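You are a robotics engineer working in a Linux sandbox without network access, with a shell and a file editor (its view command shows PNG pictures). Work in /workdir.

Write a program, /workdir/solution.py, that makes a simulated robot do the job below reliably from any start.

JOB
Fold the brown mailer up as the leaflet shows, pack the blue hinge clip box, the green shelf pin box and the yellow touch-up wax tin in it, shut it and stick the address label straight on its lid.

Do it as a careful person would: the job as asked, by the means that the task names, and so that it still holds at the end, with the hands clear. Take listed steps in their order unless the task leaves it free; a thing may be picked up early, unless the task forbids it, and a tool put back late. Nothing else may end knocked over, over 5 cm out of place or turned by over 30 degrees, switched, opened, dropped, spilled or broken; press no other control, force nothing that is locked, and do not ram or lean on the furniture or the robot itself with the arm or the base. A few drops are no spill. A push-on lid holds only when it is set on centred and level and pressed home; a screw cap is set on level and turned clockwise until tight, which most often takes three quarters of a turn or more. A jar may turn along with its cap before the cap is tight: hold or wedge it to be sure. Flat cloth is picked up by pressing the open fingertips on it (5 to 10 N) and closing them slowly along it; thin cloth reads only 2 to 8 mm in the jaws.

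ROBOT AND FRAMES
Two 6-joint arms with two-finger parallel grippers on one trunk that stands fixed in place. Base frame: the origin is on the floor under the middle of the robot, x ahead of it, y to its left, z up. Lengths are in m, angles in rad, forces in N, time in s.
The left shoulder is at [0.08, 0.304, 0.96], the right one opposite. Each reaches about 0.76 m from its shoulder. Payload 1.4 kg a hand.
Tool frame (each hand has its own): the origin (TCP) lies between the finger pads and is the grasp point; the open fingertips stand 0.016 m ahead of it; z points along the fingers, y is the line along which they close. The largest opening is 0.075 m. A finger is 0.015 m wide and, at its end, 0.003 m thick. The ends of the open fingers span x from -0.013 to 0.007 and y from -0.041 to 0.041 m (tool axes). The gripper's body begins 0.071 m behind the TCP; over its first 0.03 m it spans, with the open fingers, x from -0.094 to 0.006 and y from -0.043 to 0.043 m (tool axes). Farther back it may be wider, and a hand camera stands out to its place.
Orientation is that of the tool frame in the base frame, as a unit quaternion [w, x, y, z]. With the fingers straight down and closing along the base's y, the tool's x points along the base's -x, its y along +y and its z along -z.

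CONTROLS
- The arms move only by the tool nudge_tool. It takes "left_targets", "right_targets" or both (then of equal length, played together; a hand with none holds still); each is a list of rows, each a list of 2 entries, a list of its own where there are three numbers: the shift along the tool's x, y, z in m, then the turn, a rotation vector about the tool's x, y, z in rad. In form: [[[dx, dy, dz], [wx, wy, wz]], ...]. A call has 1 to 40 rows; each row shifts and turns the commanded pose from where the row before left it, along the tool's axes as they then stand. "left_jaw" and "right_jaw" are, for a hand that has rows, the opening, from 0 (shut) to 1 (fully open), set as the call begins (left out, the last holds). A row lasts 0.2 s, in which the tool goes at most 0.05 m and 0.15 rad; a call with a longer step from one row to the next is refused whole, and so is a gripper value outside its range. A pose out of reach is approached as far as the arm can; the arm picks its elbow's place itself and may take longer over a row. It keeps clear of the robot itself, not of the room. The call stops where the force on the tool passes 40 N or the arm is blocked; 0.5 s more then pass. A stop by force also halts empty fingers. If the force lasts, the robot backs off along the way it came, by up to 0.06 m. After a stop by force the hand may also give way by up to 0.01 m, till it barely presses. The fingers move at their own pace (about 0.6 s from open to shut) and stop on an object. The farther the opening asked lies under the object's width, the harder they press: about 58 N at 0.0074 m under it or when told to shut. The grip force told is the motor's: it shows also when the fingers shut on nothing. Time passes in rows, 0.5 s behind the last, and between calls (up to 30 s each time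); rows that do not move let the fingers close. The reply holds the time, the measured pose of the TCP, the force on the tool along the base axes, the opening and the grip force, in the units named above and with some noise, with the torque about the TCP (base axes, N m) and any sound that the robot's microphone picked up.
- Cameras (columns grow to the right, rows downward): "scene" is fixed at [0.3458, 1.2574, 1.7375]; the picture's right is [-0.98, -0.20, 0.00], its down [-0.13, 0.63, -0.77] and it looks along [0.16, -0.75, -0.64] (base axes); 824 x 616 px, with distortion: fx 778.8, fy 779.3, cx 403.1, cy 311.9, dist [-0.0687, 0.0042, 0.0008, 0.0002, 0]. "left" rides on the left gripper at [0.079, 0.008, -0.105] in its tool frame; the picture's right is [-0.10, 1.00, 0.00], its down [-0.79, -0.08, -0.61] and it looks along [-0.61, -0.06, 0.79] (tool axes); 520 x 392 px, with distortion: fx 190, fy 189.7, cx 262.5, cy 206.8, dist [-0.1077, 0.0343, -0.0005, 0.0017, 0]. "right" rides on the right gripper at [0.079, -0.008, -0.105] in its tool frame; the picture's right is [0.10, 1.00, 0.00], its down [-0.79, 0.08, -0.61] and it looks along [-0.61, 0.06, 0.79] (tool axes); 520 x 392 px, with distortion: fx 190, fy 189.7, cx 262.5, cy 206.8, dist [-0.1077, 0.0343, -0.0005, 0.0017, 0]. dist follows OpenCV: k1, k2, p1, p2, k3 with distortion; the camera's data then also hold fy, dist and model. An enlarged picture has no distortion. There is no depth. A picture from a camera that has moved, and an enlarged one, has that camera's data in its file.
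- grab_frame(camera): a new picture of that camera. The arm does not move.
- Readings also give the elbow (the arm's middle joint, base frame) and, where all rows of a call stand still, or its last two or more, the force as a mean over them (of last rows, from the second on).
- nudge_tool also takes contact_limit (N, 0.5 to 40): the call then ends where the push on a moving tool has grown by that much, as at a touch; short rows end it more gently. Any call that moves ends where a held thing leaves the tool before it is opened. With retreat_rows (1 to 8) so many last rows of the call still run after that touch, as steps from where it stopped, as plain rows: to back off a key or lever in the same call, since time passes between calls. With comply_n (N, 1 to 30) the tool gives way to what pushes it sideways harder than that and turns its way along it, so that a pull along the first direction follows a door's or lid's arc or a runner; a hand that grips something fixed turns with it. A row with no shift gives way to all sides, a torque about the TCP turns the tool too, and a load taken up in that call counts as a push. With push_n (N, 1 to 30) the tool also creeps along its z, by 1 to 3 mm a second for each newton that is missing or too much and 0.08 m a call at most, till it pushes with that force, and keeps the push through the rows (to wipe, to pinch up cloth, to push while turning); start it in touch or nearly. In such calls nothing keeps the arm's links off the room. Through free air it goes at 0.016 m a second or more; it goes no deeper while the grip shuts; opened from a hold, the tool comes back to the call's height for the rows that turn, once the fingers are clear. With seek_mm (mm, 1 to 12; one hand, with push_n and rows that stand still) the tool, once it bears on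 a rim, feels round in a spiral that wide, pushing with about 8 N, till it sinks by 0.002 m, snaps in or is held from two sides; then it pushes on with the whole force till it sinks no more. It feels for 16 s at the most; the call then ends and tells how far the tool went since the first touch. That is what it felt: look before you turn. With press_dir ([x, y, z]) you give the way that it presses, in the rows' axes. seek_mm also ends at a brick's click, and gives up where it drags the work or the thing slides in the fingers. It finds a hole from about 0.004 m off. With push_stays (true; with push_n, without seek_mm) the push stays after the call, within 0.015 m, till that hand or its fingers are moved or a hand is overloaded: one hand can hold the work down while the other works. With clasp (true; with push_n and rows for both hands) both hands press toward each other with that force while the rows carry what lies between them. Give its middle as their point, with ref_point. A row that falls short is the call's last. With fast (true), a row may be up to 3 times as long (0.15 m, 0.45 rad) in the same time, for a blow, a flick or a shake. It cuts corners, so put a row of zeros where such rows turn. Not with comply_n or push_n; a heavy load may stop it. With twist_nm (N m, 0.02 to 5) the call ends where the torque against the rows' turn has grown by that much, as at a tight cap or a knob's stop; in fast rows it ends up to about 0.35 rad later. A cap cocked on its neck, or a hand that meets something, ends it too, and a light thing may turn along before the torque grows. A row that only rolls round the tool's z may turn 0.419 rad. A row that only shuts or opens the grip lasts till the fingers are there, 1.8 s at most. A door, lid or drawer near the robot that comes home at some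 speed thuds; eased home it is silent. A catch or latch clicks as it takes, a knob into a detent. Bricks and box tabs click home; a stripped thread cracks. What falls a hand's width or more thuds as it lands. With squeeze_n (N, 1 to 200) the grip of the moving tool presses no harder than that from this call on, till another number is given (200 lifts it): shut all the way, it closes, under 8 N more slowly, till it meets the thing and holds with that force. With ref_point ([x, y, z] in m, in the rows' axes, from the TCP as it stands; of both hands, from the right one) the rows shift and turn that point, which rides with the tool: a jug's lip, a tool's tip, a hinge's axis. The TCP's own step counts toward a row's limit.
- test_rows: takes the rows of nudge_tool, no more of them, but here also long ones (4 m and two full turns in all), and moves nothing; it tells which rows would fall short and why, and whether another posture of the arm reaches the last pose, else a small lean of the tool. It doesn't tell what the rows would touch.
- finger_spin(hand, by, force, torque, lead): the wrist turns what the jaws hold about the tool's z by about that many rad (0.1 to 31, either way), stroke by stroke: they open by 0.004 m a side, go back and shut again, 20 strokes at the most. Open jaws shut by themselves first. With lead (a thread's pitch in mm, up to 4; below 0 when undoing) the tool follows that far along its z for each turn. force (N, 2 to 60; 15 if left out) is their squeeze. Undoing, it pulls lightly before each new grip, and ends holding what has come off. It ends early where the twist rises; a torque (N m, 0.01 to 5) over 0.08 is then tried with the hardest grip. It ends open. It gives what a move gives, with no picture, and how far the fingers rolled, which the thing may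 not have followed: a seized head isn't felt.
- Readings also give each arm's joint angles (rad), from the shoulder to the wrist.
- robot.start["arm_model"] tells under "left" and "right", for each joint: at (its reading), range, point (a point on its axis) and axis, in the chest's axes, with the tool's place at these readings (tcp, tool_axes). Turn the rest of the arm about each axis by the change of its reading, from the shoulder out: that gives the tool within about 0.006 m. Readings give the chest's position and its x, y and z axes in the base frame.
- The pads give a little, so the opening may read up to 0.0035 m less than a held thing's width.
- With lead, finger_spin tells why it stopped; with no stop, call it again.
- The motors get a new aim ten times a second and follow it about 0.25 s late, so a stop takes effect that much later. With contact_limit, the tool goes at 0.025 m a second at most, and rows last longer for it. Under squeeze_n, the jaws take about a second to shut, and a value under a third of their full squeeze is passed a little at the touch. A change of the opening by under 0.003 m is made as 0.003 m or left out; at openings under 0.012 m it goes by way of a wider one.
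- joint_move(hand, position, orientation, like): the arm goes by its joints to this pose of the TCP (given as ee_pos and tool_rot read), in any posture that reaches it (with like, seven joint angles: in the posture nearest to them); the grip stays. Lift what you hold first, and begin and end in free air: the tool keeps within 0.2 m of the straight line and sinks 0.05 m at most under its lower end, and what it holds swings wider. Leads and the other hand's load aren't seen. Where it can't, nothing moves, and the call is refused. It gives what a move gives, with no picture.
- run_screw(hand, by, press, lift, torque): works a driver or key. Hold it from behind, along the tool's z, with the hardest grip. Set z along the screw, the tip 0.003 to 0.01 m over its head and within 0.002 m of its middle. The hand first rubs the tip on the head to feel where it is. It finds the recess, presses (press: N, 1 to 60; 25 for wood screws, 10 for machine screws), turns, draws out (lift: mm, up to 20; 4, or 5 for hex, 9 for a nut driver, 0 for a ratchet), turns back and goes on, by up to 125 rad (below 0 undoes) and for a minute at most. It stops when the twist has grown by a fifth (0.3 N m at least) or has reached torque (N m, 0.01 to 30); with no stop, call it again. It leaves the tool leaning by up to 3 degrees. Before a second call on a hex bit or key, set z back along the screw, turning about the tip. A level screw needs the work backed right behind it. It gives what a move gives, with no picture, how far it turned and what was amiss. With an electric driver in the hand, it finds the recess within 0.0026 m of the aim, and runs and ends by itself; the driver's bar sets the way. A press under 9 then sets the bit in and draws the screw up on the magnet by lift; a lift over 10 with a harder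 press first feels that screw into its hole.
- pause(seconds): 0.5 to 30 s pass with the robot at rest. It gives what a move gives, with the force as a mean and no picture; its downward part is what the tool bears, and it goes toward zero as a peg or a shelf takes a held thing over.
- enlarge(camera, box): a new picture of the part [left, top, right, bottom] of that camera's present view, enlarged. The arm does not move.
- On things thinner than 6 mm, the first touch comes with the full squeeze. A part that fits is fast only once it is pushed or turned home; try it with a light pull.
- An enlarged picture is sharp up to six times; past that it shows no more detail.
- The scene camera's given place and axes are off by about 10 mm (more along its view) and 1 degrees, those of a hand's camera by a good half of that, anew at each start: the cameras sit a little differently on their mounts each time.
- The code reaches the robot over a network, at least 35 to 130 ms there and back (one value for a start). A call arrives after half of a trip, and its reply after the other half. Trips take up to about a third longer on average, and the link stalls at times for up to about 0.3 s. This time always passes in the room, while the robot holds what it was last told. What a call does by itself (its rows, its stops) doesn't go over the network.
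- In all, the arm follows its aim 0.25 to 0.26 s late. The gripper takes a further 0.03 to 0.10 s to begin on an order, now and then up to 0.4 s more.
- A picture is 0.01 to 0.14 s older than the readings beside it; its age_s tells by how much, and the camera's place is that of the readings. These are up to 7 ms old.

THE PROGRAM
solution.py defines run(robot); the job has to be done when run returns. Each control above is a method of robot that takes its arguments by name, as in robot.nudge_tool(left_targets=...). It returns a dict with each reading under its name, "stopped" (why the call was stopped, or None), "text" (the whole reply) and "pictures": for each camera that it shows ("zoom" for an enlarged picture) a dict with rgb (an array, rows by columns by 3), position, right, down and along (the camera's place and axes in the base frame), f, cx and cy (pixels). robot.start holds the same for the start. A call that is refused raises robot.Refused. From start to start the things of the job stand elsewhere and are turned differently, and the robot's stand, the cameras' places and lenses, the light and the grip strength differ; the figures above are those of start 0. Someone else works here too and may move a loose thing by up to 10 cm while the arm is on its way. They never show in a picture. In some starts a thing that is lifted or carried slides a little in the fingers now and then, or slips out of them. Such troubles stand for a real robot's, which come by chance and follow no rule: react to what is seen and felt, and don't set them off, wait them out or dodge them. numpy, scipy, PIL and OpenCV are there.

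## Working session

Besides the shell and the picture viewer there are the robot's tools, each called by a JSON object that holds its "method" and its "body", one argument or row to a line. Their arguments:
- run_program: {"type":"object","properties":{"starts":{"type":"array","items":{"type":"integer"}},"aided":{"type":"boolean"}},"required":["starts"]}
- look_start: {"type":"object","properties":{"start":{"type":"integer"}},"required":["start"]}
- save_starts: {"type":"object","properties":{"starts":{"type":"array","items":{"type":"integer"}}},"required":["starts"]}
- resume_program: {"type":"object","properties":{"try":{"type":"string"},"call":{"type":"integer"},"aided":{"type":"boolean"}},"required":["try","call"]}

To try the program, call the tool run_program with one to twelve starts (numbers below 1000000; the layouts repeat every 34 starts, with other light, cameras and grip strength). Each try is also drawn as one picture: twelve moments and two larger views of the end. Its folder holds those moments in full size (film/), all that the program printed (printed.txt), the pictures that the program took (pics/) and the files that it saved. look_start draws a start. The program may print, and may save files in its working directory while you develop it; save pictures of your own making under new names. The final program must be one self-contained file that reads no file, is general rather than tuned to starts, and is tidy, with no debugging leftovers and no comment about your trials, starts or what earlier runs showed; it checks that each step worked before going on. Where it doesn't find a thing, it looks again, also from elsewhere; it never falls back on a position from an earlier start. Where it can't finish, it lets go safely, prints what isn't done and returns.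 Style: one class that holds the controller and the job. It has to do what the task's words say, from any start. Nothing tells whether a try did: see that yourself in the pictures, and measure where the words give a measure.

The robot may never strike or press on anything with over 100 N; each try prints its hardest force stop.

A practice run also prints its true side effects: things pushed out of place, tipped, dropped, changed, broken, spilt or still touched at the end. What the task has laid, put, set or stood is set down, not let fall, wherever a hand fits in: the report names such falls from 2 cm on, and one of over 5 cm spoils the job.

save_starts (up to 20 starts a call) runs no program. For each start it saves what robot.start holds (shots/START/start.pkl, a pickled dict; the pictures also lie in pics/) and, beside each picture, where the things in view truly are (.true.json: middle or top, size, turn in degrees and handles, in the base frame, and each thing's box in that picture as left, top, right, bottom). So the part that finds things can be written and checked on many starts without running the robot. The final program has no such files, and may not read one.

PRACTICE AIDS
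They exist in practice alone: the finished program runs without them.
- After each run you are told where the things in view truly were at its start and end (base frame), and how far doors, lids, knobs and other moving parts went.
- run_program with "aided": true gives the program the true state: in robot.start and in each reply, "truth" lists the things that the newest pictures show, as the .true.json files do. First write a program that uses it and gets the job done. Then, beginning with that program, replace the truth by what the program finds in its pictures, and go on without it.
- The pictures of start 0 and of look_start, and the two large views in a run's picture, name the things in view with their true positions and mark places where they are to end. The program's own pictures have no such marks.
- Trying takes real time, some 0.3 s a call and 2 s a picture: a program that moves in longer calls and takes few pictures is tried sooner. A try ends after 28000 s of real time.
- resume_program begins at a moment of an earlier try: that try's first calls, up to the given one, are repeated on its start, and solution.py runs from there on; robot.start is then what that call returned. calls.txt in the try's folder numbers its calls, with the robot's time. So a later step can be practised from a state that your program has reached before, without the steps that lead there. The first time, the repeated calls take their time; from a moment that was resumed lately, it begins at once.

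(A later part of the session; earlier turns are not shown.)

```bash
cd /workdir; ls; wc -l src/*.py; cat mk; cat src/a_base.py src/b_mailer.py
```

```text
__pycache__
clr.py
dry.py
dv.py
dv2.py
dv3.py
e1.py
e2.py
e3.py
fp.py
geo.py
keep2.pkl
last
lay.py
lay2.py
lib.py
mk
mont.py
old
opt.py
pics
reach.pkl
runs
shots
solution.py
src
start0
t1.py
t2.py
t3.py
t3b.py
t3c.py
t4.py
t5.py
t6.py
t7.py
t8.py
v
vis.py
  144 src/a_base.py
  138 src/b_mailer.py
  359 src/c_vision.py
   52 src/c_zplan.py
  314 src/d_control.py
  368 src/e_fold.py
  120 src/f_shut.py
  163 src/g_pack.py
   38 src/h_label.py
   83 src/z_dev.py
 1779 total
#!/usr/bin/env python3
# ./mk exp.py [RUNNUMBER CHECKPOINT]
import sys,glob,pickle,base64,zlib,py_compile
src=''.join(open(f).read() for f in sorted(glob.glob('/workdir/src/[a-x]_*.py')))+open('/workdir/src/z_dev.py').read()
ck=None
if len(sys.argv)>2:
    d=glob.glob(f'/workdir/runs/{int(sys.argv[2]):03d}_*')[0]; f=glob.glob(f'{d}/**/ck_{sys.argv[3]}.pkl',recursive=True)[0]; b=open(f,'rb').read()
    ck=base64.b64encode(zlib.compress(b)).decode(); print('resume',d.split('/')[-1],'call',pickle.loads(b)['n'])
open('/workdir/solution.py','w').write(src+f'CK={ck!r}\n'+open(sys.argv[1]).read()); py_compile.compile('/workdir/solution.py',doraise=True)
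"""Folds a roll-end mailer from its flat blank, packs three things in it, shuts it and labels it.

The box frame lies on the bench under the middle of the mailer's base: X to the right seen from the front wall,
Y toward the lid, Z up. Lengths are in m, forces in N, fold angles and headings in degrees.
"""
import re
from types import SimpleNamespace

import cv2
import numpy as np
from scipy.optimize import least_squares
from scipy.spatial.transform import Rotation

HANDS = ('left', 'right')
SIDE = {'left': -1, 'right': 1}
OTHER = {'left': 'right', 'right': 'left'}
BENCH = 0.74
CARD = 0.003
OPENING = 0.075
TIP = np.array([-0.001, 0, 0.016])
PALM_EDGE = np.array([0.006, 0, -0.071])
JOINTS = [0, 1, 3, 4, 5, 6]
STIFFNESS = np.array([80, 80, 80, 10, 10, 10.0])
FLEX = np.array([3.3, 0.4, 1.8, 6, 5.5, 6]) * 1e-3
FRICTION_LAG = np.array([4, 13, 7, 6, 7, 7]) * 1e-3
STRAIGHTEST = 0.7
BODY_CORNER = np.array([0.12, 0.836])
UP = np.array([0, 0, 1.0])


# ---------------------------------------------------------------- poses

def unit(v):
    v = np.asarray(v, float)
    return v / np.linalg.norm(v)


def cos_sin(deg):
    return np.cos(np.radians(deg)), np.sin(np.radians(deg))


def rexp(w):
    return cv2.Rodrigues(np.asarray(w, float).reshape(3, 1))[0]


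def rlog(R):
    return Rotation.from_matrix(R).as_rotvec()


def turn_z(deg):
    return rexp([0, 0, np.radians(deg)])


def pose(R=np.eye(3), p=(0, 0, 0)):
    M = np.eye(4)
    M[:3, :3], M[:3, 3] = R, p
    return M


def on_bench(x, y, heading):
    return pose(turn_z(heading), [x, y, BENCH])


def heading_of(M):
    return np.degrees(np.arctan2(M[1, 0], M[0, 0]))


def wrap(deg, period=360):
    return (deg + period / 2) % period - period / 2


def inverse(M):
    return pose(M[:3, :3].T, -M[:3, :3].T @ M[:3, 3])


def apply(M, points):
    return np.asarray(points, float) @ M[:3, :3].T + M[:3, 3]


def nearest_rotation(A):
    U, _, V = np.linalg.svd(A)
    return U @ V


def axes(z, x):
    """The rotation with this z axis whose x axis is nearest to x."""
    z = unit(z)
    x = unit(np.asarray(x, float) - z * np.dot(x, z))
    return np.column_stack([x, np.cross(z, x), z])


def lean(toward, tilt):
    """A direction that points down and leans by tilt toward the given heading."""
    (ca, sa), (ct, st) = cos_sin(toward), cos_sin(tilt)
    return np.array([st * ca, st * sa, -ct])


def tip_at(p, R, point=TIP):
    return pose(R, np.asarray(p, float) - R @ point)


def between(A, B, s):
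    R = A[:3, :3] @ rexp(s * rlog(A[:3, :3].T @ B[:3, :3]))
    return tip_at((1 - s) * apply(A, TIP) + s * apply(B, TIP), R)


def gap(A, B):
    """How far the fingertip goes and the tool turns from one pose to the other."""
    return np.linalg.norm(apply(A, TIP) - apply(B, TIP)), np.linalg.norm(rlog(A[:3, :3].T @ B[:3, :3]))


# ---------------------------------------------------------------- arm model

def arm_model(data, chest):
    return SimpleNamespace(
        at=np.array(data['at'])[JOINTS], limits=np.array(data['range'])[JOINTS],
        points=np.array(data['point'])[JOINTS] + chest, axes=np.array([unit(data['axis'][j]) for j in JOINTS]),
        tool=pose(nearest_rotation(np.array(data['tool_axes']).T), np.array(data['tcp']) + chest))


def forward(model, q):
    """The tool's pose, its Jacobian and the joints' places."""
    G, places, directions = np.eye(4), np.zeros((6, 3)), np.zeros((6, 3))
    for i in range(6):
        places[i], directions[i] = G[:3, :3] @ model.points[i] + G[:3, 3], G[:3, :3] @ model.axes[i]
        R = rexp(model.axes[i] * (q[i] - model.at[i]))
        G = G @ pose(R, model.points[i] - R @ model.points[i])
    M = G @ model.tool
    return M, np.vstack([np.cross(directions, M[:3, 3] - places).T, directions.T]), places


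def solve_joints(model, M, q, margin=0.0):
    """Joint angles near q for the pose M, and the error that is left."""
    for _ in range(40):
        F, J, _ = forward(model, q)
        e = np.r_[M[:3, 3] - F[:3, 3], 0.2 * rlog(M[:3, :3] @ F[:3, :3].T)]
        if np.abs(e).max() < 1e-4:
            break
        J[3:] *= 0.2
        d = np.linalg.solve(J.T @ J + 1e-4 * np.eye(6), J.T @ e)
        q = np.clip(q + d * min(1, 0.5 / np.abs(d).max()), model.limits[:, 0] + margin, model.limits[:, 1] - margin)
    return q, np.linalg.norm(e)


# ---------------------------------------------------------------- the mailer

WALL_Y, EAR_X, OUTER_X, TOP_X, INNER_X, RIM_X = 0.0555, 0.0947, 0.0982, 0.1574, 0.1642, 0.221
LID_Y, WING_X, TUCK_Y = 0.1145, 0.087, 0.222
WALL_SPAN, LID_SPAN = LID_Y - WALL_Y, TUCK_Y - LID_Y


def mirrored(outline):
    return [(-x, y) for x, y in outline][::-1]


def rounded(cx, cy, r, first, last, n):
    return [(cx + r * np.cos(a), cy + r * np.sin(a)) for a in np.radians(np.linspace(first, last, n))]


def cut_panels():
    """Each panel's parent, a point on its crease, the crease's axis and its outline in the flat blank."""
    def both(half):
        return half + mirrored(half)
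    table = {
        'base': (None, None, None, both([(OUTER_X, -WALL_Y), (OUTER_X, WALL_Y)])),
        'front wall': ('base', (0, -WALL_Y), (-1, 0),
                       both(rounded(0, -0.114, 0.0105, 70, 0, 3) + [(EAR_X, -0.114), (EAR_X, -WALL_Y)])),
        'back wall': ('base', (0, WALL_Y), (1, 0), both([(EAR_X, WALL_Y), (EAR_X, LID_Y)])),
        'lid': ('back wall', (0, LID_Y), (1, 0), both([(WING_X, LID_Y), (WING_X, TUCK_Y)])),
        'tuck flap': ('lid', (0, TUCK_Y), (1, 0), both([(0.0825, TUCK_Y)] + rounded(0.0585, 0.252, 0.024, 0, 90, 5)))}
    ear = [(EAR_X, 0.0587), (0.147, 0.0587), (0.147, 0.097), (0.124, 0.111), (EAR_X, 0.1125)]
    wing = [(WING_X, 0.117), (0.1, 0.121), (0.115, 0.133), (0.128, 0.149), (0.137, 0.162), (0.137, 0.198),
            (WING_X, 0.216)]
    for hand, s in SIDE.items():
        for name, parent, x, outline in (
                ('front ear', 'front wall', EAR_X, [(x, -y) for x, y in ear][::-1]),
                ('back ear', 'back wall', EAR_X, ear),
                ('outer wall', 'base', OUTER_X, [(OUTER_X, -0.057), (TOP_X, -0.057), (TOP_X, 0.057), (OUTER_X, 0.057)]),
                ('wall top', f'{hand} outer wall', TOP_X,
                 [(TOP_X, -0.055), (INNER_X, -0.055), (INNER_X, 0.055), (TOP_X, 0.055)]),
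                ('inner wall', f'{hand} wall top', INNER_X,
                 [(INNER_X, -0.0535), (RIM_X, -0.05), (RIM_X, 0.05), (INNER_X, 0.0535)]),
                ('wing', 'lid', WING_X, wing)):
            table[f'{hand} {name}'] = (parent, (s * x, 0), (0, -s), outline if s > 0 else mirrored(outline))
    return {name: SimpleNamespace(parent=row[0], point=row[1], axis=row[2], outline=row[3])
            for name, row in table.items()}


PANELS = cut_panels()
NAMES = list(PANELS)
CUT, CREASE, SLOT, SLIT, FOLD, FLUTES = range(6)


def carried_by(name):
    return [] if name == 'base' else carried_by(PANELS[name].parent) + [name]


def panel_frames(angles):
    """Where each panel's part of the flat blank lies in the box frame at these fold angles."""
    frames = {'base': np.eye(4)}
    for name in NAMES[1:]:
        panel = PANELS[name]
        R, p = rexp(np.radians(angles.get(name, 0)) * np.array([*panel.axis, 0])), np.array([*panel.point, CARD / 2])
        frames[name] = frames[panel.parent] @ pose(R, p - R @ p)
    return frames


def rim_pieces(step=0.012):
    """The panels' rims in short pieces: each one's panel, ends, kind and the panel beyond it."""
    rows = []

    def add(panel, a, b, kind, beyond=-1):
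        n = max(1, round(np.linalg.norm(np.subtract(b, a)) / step))
        points = np.linspace(a, b, n + 1)
        rows.extend((panel, *points[i], *points[i + 1], kind, beyond) for i in range(n))

    def on_crease(panel, ends):
        return all(abs((x - panel.point[0]) * panel.axis[1] - (y - panel.point[1]) * panel.axis[0]) < 1e-5
                   for x, y in ends)

    for k, (name, panel) in enumerate(PANELS.items()):
        for ends in zip(panel.outline, panel.outline[1:] + panel.outline[:1]):
            children = [j for j, p in enumerate(PANELS.values()) if p.parent == name and on_crease(p, ends)]
            if panel.parent and on_crease(panel, ends):
                add(k, *ends, CREASE, NAMES.index(panel.parent))
            elif children:
                add(k, *ends, CREASE, children[0])
            elif np.linalg.norm(np.subtract(*ends)) > 0.004:
                add(k, *ends, SLIT if all(abs(x) < 0.158 and 0.056 < abs(y) < 0.059 for x, y in ends) else CUT)
    for sx in (1, -1):
        for sy in (1, -1):
            slot = [(sx * x, sy * y) for x, y in ((0.089, 0.0175), (0.089, 0.041), (0.094, 0.041), (0.094, 0.0175))]
            slot = slot[::sx * sy]
            for ends in zip(slot, slot[1:] + slot[:1]):
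                add(0, *ends, SLOT)
    rows = np.array(rows)
    a, b = rows[:, 1:3], rows[:, 3:5]
    along = (b - a) / np.linalg.norm(b - a, axis=1)[:, None]
    return SimpleNamespace(panel=rows[:, 0].astype(int), a=a, b=b, outward=np.c_[along[:, 1], -along[:, 0]],
                           kind=rows[:, 5].astype(int), beyond=rows[:, 6].astype(int))


RIMS = rim_pieces()
HULLS = [cv2.convexHull(np.float32(p.outline))[:, 0].astype(float) for p in PANELS.values()]
CARRIES = {hinge: np.array([hinge in carried_by(n) for n in NAMES]) for hinge in NAMES[1:]}


def behind_card(points, eye, frames):
    """Which points lie behind a panel, seen from the eye."""
    hidden = np.zeros(len(points), bool)
    for frame, hull in zip(frames, HULLS):
        p, e = (apply(inverse(frame), x) - UP * CARD / 2 for x in (points, eye))
        k = np.nonzero((p[:, 2] * e[2] < 0) & (np.abs(p[:, 2]) > 0.002))[0]
        x = p[k, :2] + (e[:2] - p[k, :2]) * (p[k, 2] / (p[k, 2] - e[2]))[:, None]
        d = np.roll(hull, -1, 0) - hull
        d /= np.linalg.norm(d, axis=1)[:, None]
        hidden[k] |= (d[:, 0] * (x[:, None, 1] - hull[:, 1]) - d[:, 1] * (x[:, None, 0] - hull[:, 0]) > -0.001).all(1)
    return hidden


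# ---------------------------------------------------------------- the other things

LABEL, FEEDER = (0.06, 0.08), (0.12, 0.118, 0.075)
FEEDER_BEHIND, LID_Z, LABEL_X = 0.043, 0.0605, 0.02


def flat_item(name, size, tilts, lowered, set_down, shove=0.0, lid=None):
    """An item whose frame lies under its middle; the jaws close along its y. Of the round tin only the lid has colour.

    It is lowered into the box at one X and Y with the fingers at one of the tilts, set down at another, and then
    shoved so far to the right.
    """
    half = np.array(size[:2]) / 2
    rim = rounded(0, 0, half[0], 0, 340, 18) if lid else [half * (a, b) for a in (-1, 1) for b in (-1, 1)]
    return SimpleNamespace(name=name, colour=name.split()[0], size=size, round=bool(lid), radius=np.linalg.norm(rim[0]),
                           corners=np.array([(*p, size[2] - z) for p in rim for z in (0, lid or size[2])]),
                           tilts=tilts, lowered=lowered, set_down=set_down, shove=shove)


ITEMS = (flat_item('blue hinge clip box', (0.09, 0.052, 0.018), (35, 39, 30), (0.028, 0.002), (0.032, 0.006), 0.015),
         flat_item('green shelf pin box', (0.044, 0.064, 0.016), (42, 45), (-0.024, 0.02), (-0.024, 0.03)),
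         flat_item('yellow touch-up wax tin', (0.048, 0.048, 0.016), (25,), (-0.026, -0.021), (-0.026, -0.015), lid=0.007))
```

```bash
cd /workdir; cat src/d_control.py
```

```text
# Where the right hand holds the base down while a wall is folded: out, y and the fingers' attitude.
WALL_HOLDS = {'back wall': (-0.01, -0.03, (80, 46, 80)), 'front wall': (0.035, 0.026, (30, 23, 88))}
# The wall's angle, the ear's angle and the fingers' slant while a wall is turned up; last, where it is let go.
WALL_STAGES = {'back wall': ((0, 42, 0), (45, 36, 10), (72, 18, 30), (92, 0, 35), (98, -13, 39), (66, 2, 37)),
               'front wall': ((0, 42, -10), (35, 38, 20), (60, 24, 42), (88, 2, 52), (100, -11, 50), (68, 0, 55))}

# The pushing finger's attitude (toward, tilt, roll) by the angle of the flap that it pushes.
FRONT_PUSH = ((20, 65, 25, 90), (60, 60, 32, 90), (90, 58, 42, 85), (105, 55, 45, 55), (120, 52, 45, 15),
              (135, 50, 45, -10), (150, 45, 44, -20))
ITEM_LOOKOUTS = ((0.48, 0.4), (0.4, 0.55), (0.58, 0.3), (0.36, 0.25), (0.42, 0.05))


def scheduled(table, at):
    first, *others = np.transpose(table)
    return [np.interp(at, first, column) for column in others]


class Unfinished(Exception):
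    """A step could not be done."""


class MailerJob:
    """The two arms' controller and the job that it does."""

    def __init__(self, robot):
        self.robot, self.reading = robot, robot.start
        self.arms = {}
        for hand in HANDS:
            model = arm_model(robot.start['arm_model'][hand], np.array(robot.start['chest position']))
            self.arms[hand] = SimpleNamespace(model=model, offset=np.zeros(6), mount=np.eye(4), jaw=1.0)
            self.adopt(hand)
        self.scene_error = np.eye(4)
        self.box, self.angles = None, dict.fromkeys(NAMES[1:], 0.0)
        self.sightings, self.survey, self.clicks = [], [], 0
        self.trouble, self.carrying = None, False
        self.places, self.label, self.plan, self.wood = {}, None, None, None

    # ------------------------------------------------------------ moving

    def call(self, control, **arguments):
        reply = getattr(self.robot, control)(**arguments)
        if 'left_ee_pos' in reply:
            self.reading = reply
        self.clicks += sum(line.count('click') for line in reply['text'].splitlines() if line.startswith('heard'))
        return reply

    def read_joints(self, hand):
        return np.array(self.reading[f'{hand}_joint angles'])[JOINTS]

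    def read_pose(self, hand):
        w, x, y, z = self.reading[f'{hand}_tool_rot']
        return pose(Rotation.from_quat([x, y, z, w]).as_matrix(), self.reading[f'{hand}_ee_pos'])

    def correction(self, hand, q, offset):
        """What turns a pose reckoned from the motors into the true one."""
        model = self.arms[hand].model
        return forward(model, q + offset)[0] @ inverse(forward(model, q)[0])

    def torques(self, hand):
        """The joints' outside load, from how far they stand off their command."""
        arm, q = self.arms[hand], self.read_joints(hand)
        return STIFFNESS * (solve_joints(arm.model, arm.sent, q)[0] - q - arm.lag)

    def true_pose(self, hand):
        offset = self.arms[hand].offset - FLEX * self.torques(hand)
        return self.correction(hand, self.read_joints(hand), offset) @ self.read_pose(hand)

    def felt(self, hand):
        """The force with which the fingertip pushes."""
        M, J, _ = forward(self.arms[hand].model, self.read_joints(hand))
        J = J[:3] + np.cross(J[3:].T, M[:3, :3] @ TIP).T
        trust = 1 / (STIFFNESS * FRICTION_LAG)
        return np.linalg.lstsq(J.T * trust[:, None], trust * self.torques(hand), rcond=None)[0]

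    def adopt(self, hand):
        """Takes the hand's present pose as its aim, as the robot does after a stop."""
        arm = self.arms[hand]
        arm.sent, arm.lag, arm.force, arm.adrift = self.read_pose(hand), np.zeros(6), np.zeros(6), True
        arm.aim, arm.q = self.true_pose(hand), self.read_joints(hand) + arm.offset

    def command_for(self, hand, aim, force):
        """The pose to ask for so that the soft, sticky joints bring the fingertip to the aim and push with the force.

        The force has six entries: its last three are a torque about the fingertip.
        """
        arm = self.arms[hand]
        q, _ = solve_joints(arm.model, aim, arm.q)
        arm.lag = np.clip(arm.lag + 4 * (q - arm.q), -FRICTION_LAG, FRICTION_LAG)
        arm.q, arm.aim, arm.force = q, aim, force
        torque = forward(arm.model, q)[1].T @ np.r_[force[:3], force[3:] + np.cross(aim[:3, :3] @ TIP, force[:3])]
        asked = q - arm.offset + torque * (1 / STIFFNESS + FLEX) + arm.lag
        return forward(arm.model, np.clip(asked, arm.model.limits[:, 0] + 0.01, arm.model.limits[:, 1] - 0.01))[0]

    def go(self, paths, speed=0.22, jaws=None, still=0, **options):
        """Plays a path of poses, or of poses with forces, for each hand named. Tells whether it ran to its end."""
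        jaws, steps = jaws or {}, {}
        for hand in {**paths, **jaws}:
            arm, path = self.arms[hand], paths.get(hand, [])
            path = [(w, []) if isinstance(w, np.ndarray) else w for w in [(arm.aim, arm.force), *path]]
            steps[hand] = [(M, np.pad(force, (0, 6 - len(force)))) for M, force in path]
        legs = max(2, *map(len, steps.values()))
        steps = {hand: s + s[-1:] * (legs - len(s)) for hand, s in steps.items()}
        commands = []
        for i in range(legs - 1):
            need = max(max(far / speed, turn / 0.68, np.linalg.norm(s[i + 1][1] - s[i][1]) / 20)
                       for s in steps.values() for far, turn in [gap(s[i][0], s[i + 1][0])])
            count = max(1, int(np.ceil(need / 0.2 - 1e-6)))
            commands += [{hand: self.command_for(hand, between(s[i][0], s[i + 1][0], u), (1 - u) * s[i][1] + u * s[i + 1][1])
                          for hand, s in steps.items()} for u in np.arange(1, count + 1) / count]
        return self.send(commands + commands[-1:] * still, jaws, options)

    def in_rows(self, commands):
        """The commands with more put in between wherever a step is too long for one row."""
        rows, last = [], {hand: self.arms[hand].sent for hand in commands[0]}
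        for wanted in commands:
            parts = max(int(max((far + 0.016 * turn) / 0.049, turn / 0.148)) + 1
                        for hand in wanted for far, turn in [gap(last[hand], wanted[hand])])
            rows += [{hand: between(last[hand], M, (k + 1) / parts) for hand, M in wanted.items()} for k in range(parts)]
            last = wanted
        return rows

    def send(self, commands, jaws, options):
        """Plays the commands. Card that comes off the fingers stops a call; then the rest is played on."""
        for hand, jaw in jaws.items():
            self.arms[hand].jaw = float(np.clip(jaw, 0, 1))
        orders, slips = {f'{hand}_jaw': self.arms[hand].jaw for hand in jaws}, 0
        while commands:
            commands, arguments = self.in_rows(commands), {**options, **orders}
            for hand in commands[0]:
                poses = [self.arms[hand].sent] + [row[hand] for row in commands[:40]]
                shifts = [inverse(a) @ b for a, b in zip(poses, poses[1:])]
                arguments[f'{hand}_targets'] = [[d[:3, 3].tolist(), rlog(d[:3, :3]).tolist()] for d in shifts]
                self.arms[hand].sent = poses[-1]
            reply, orders = self.call('nudge_tool', **arguments), {}
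            self.trouble = reply['stopped'] or ('out of reach' if 'hand out of reach' in reply['text'] else None)
            if not self.trouble:
                commands = commands[40:]
                continue
            reset = [hand for hand in HANDS if reply['stopped'] or f'{hand} hand out of reach' in reply['text']]
            resting = {hand: self.arms[hand].sent for hand in reset if hand not in commands[0]}
            for hand in reset:
                self.arms[hand].sent, self.arms[hand].adrift = self.read_pose(hand), True
            row = re.search(r'stopped in row (\d+)', reply['text'])
            if 'left the tool' in self.trouble and not self.carrying and slips < 4:
                slips += 1
                commands = [{**resting, **c} for c in commands[min(int(row[1]) if row else 1, len(commands)) - 1:]]
                continue
            for hand in commands[0]:
                sent = self.arms[hand].sent
                self.adopt(hand)
                self.arms[hand].sent = sent
            if resting:
                trouble = self.trouble
                self.send([resting], {}, {})
                self.trouble = trouble
            return False
        return True

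    def anchor(self, hand):
        """In free air: gives the robot an absolute aim again after a stop has left it in doubt."""
        arm = self.arms[hand]
        if arm.adrift:
            x, y, z, w = Rotation.from_matrix(arm.sent[:3, :3]).as_quat().tolist()
            self.call('joint_move', hand=hand, position=arm.sent[:3, 3].tolist(), orientation=[w, x, y, z])
            arm.adrift = False

    def wait(self, seconds):
        self.call('pause', seconds=float(seconds))

    def within_reach(self, hand, aim):
        """The aim, leant away from the shoulder about its fingertip as far as the arm's length asks for."""
        model, tip = self.arms[hand].model, apply(aim, TIP)
        across = np.cross(unit((tip - model.points[0]) * [1, 1, 0]), UP)
        q = model.at
        for _ in range(12):
            q, error = solve_joints(model, aim, np.where(np.arange(6) == 2, np.maximum(q, 0.7), q), 0.05)
            lack = 0.52 * (np.cos(q[2] / 2) - np.cos(STRAIGHTEST / 2)) + error
            if lack < 0.001:
                break
            aim = tip_at(tip, rexp(across * min(lack / 0.25, 0.15)) @ aim[:3, :3])
        return aim

    def settle(self, hands, most=10, rounds=3, close=0.002, along=(1, 1, 1)):
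        """Takes up the load that keeps the fingertips off their aims. Tells how far off they still are."""
        counted = self.box[:3, :3] * along @ self.box[:3, :3].T
        for left in range(rounds, -1, -1):
            off = {hand: counted @ (apply(self.arms[hand].aim, TIP) - apply(self.true_pose(hand), TIP)) for hand in hands}
            worst = max(map(np.linalg.norm, off.values()))
            if worst < close or not left:
                return worst
            paths = {}
            for hand in hands:
                arm = self.arms[hand]
                M, J, _ = forward(arm.model, arm.q)
                J = J[:3] + np.cross(J[3:].T, M[:3, :3] @ TIP).T
                more = np.pad(counted @ np.linalg.solve(J * (1 / STIFFNESS + FLEX) @ J.T, off[hand]), (0, 3))
                paths[hand] = [(arm.aim, np.clip(arm.force + more, np.minimum(arm.force, -most), np.maximum(arm.force, most)))]
            self.go(paths, still=1)

    # ------------------------------------------------------------ seeing

    def view_of(self, camera, picture):
        view = make_view(picture)
        view.camera = camera
        if camera in HANDS:
            view.q, view.sag = self.read_joints(camera), FLEX * self.torques(camera) * self.arms[camera].force.any()
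        return self.corrected(view)

    def corrected(self, view):
        if view.camera in HANDS:
            arm = self.arms[view.camera]
            view.pose = view.prior = self.correction(view.camera, view.q, arm.offset - view.sag) @ view.told @ arm.mount
        else:
            view.pose = view.prior = self.scene_error @ view.told
        return view

    def look(self, camera):
        return self.view_of(camera, self.call('grab_frame', camera=camera)['pictures'][camera])

    def track(self, spans=None, cameras=HANDS):
        """Brings the box's pose and the angles of the creases named up to date from new pictures."""
        fit = measure_mailer([self.look(c) for c in cameras], self.box, self.angles, spans or {})
        if fit.score > 0.42:
            self.box, self.angles = fit.box, fit.angles
        return fit

    def recognise(self, guesses, free, cameras):
        """Takes up the one of the guessed sets of fold angles that fits new pictures best, refined."""
        views = [self.look(c) for c in cameras]
        fit = max((fit_mailer(views, self.box, {**self.angles, **guess}, free, (0.008, 0.06)) for guess in guesses),
                  key=evidence)
        self.box, self.angles = fit.box, fit.angles
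        return fit

    def note_sighting(self, view, slack):
        """Measures where a hand's camera stands to the flat blank."""
        fit = fit_mailer([view], self.box, {}, box_slack=(1e-5, 1e-5), camera_slack=slack)
        if fit.score < 0.5:
            fit = locate_blank(view)
            view.prior = self.box @ inverse(fit.box) @ fit.poses[0]
            if gap(view.prior, view.told)[1] > 0.3:
                return
        else:
            view.prior = fit.poses[0]
        fit = fit_mailer([view], self.box, {}, box_slack=(1e-5, 1e-5), camera_slack=(0.05, 0.2), widths=(3, 2, 1.5, 1.5))
        if fit.score > 0.48 and fit.count > 60:
            lever = apply(view.pose, [0, 0, 0.15]) - view.pose[:3, 3]
            swing = np.block([[np.eye(3), np.cross(np.eye(3), lever).T * -1], [np.zeros((3, 3)), np.eye(3)]])
            doubt = fit.covariance[3:, 3:] + swing @ np.diag(np.repeat([0.0007, 0.002], 3) ** 2) @ swing.T
            self.sightings.append(SimpleNamespace(hand=view.camera, q=view.q, told=view.told, box=self.box, pose=view.pose,
                                                  weight=np.linalg.inv(np.linalg.cholesky(doubt))))

    def solve_calibration(self):
        """Finds the joints' offsets, the cameras' mounting errors and the blank's pose that explain the sightings."""
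        spread = np.r_[np.tile([0.01, 0.015, 0.02, 0.04, 0.04, 0.04, 0.006, 0.006, 0.008, 0.012, 0.012, 0.012], 2),
                       0.1, 0.1, 0.5]

        def unpack(x):
            hands = {hand: (p[:6], pose(rexp(p[9:]), p[6:9])) for hand, p in zip(HANDS, x[:24].reshape(2, 12))}
            return hands, pose(rexp(UP * x[26]) @ self.box[:3, :3], self.box[:3, 3] + [*x[24:26], 0])

        def misfits(x):
            hands, box = unpack(x)
            out = []
            for s in self.sightings:
                offset, mount = hands[s.hand]
                camera = s.box @ inverse(box) @ self.correction(s.hand, s.q, offset) @ s.told @ mount
                out.append(s.weight @ np.r_[camera[:3, 3] - s.pose[:3, 3], rlog(camera[:3, :3] @ s.pose[:3, :3].T)])
            return np.array(out)

        x = np.zeros(27)
        while self.sightings:
            x = least_squares(lambda x: np.r_[misfits(x).ravel(), x / spread], x, x_scale=spread, loss='soft_l1',
                              f_scale=2, max_nfev=15, ftol=1e-4).x
            errors = np.linalg.norm(misfits(x), axis=1)
            if errors.max() < 7:
                break
            del self.sightings[errors.argmax()]
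        hands, self.box = unpack(x)
        for hand, arm in self.arms.items():
            arm.q = arm.q - arm.offset + hands[hand][0]
            arm.offset, arm.mount = hands[hand]
            arm.aim = forward(arm.model, arm.q)[0]
        self.misfit = errors

    def find_blank(self, views):
        fits = [locate_blank(view) for view in views]
        support = [sum((g.score - 0.3) * g.count for g in fits if np.less(gap(f.box, g.box), (0.07, 0.2)).all())
                   + 0.1 * f.score * f.count for f in fits]
        best = fits[int(np.argmax(support))]
        return best.box if best.score > 0.48 and best.count > 100 else None

    def survey_pose(self, hand, middle, toward, tilt, roll, x, out, height):
        s = -SIDE[hand]
        R = axes(lean(-s * toward, tilt), turn_z(s * roll) @ [-1, 0, 0])
        return tip_at([x, middle + s * out, BENCH + height], R)

    def calibrate(self):
        self.box = self.find_blank([self.view_of(c, p) for c, p in self.robot.start['pictures'].items()])
        x, middle = 0.41, np.clip(self.box[1, 3], -0.05, 0.1)
        for hand in HANDS:
            self.anchor(hand)
        stations = ((0, 10, 0, 0.03, 0.22, 0.22), (0, 0, -70, -0.03, 0.18, 0.15), (90, 35, -60, 0, 0.1, 0.12),
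                    (90, 42, 0, 0.02, 0.08, 0.12), (0, 5, 25, 0.0, 0.12, 0.13), (20, 35, 0, 0.1, 0.11, 0.2),
                    (0, 10, -25, 0.03, 0.3, 0.2))
        for i, (toward, tilt, roll, dx, out, height) in enumerate(stations):
            self.go({hand: [self.survey_pose(hand, middle, toward, tilt, roll, x + dx, out, height)] for hand in HANDS},
                    still=2)
            for hand in HANDS:
                view = self.look(hand)
                self.survey.append(view)
                self.note_sighting(view, (0.015, 0.06) if i < 2 else (0.008, 0.03))
            self.solve_calibration()
```

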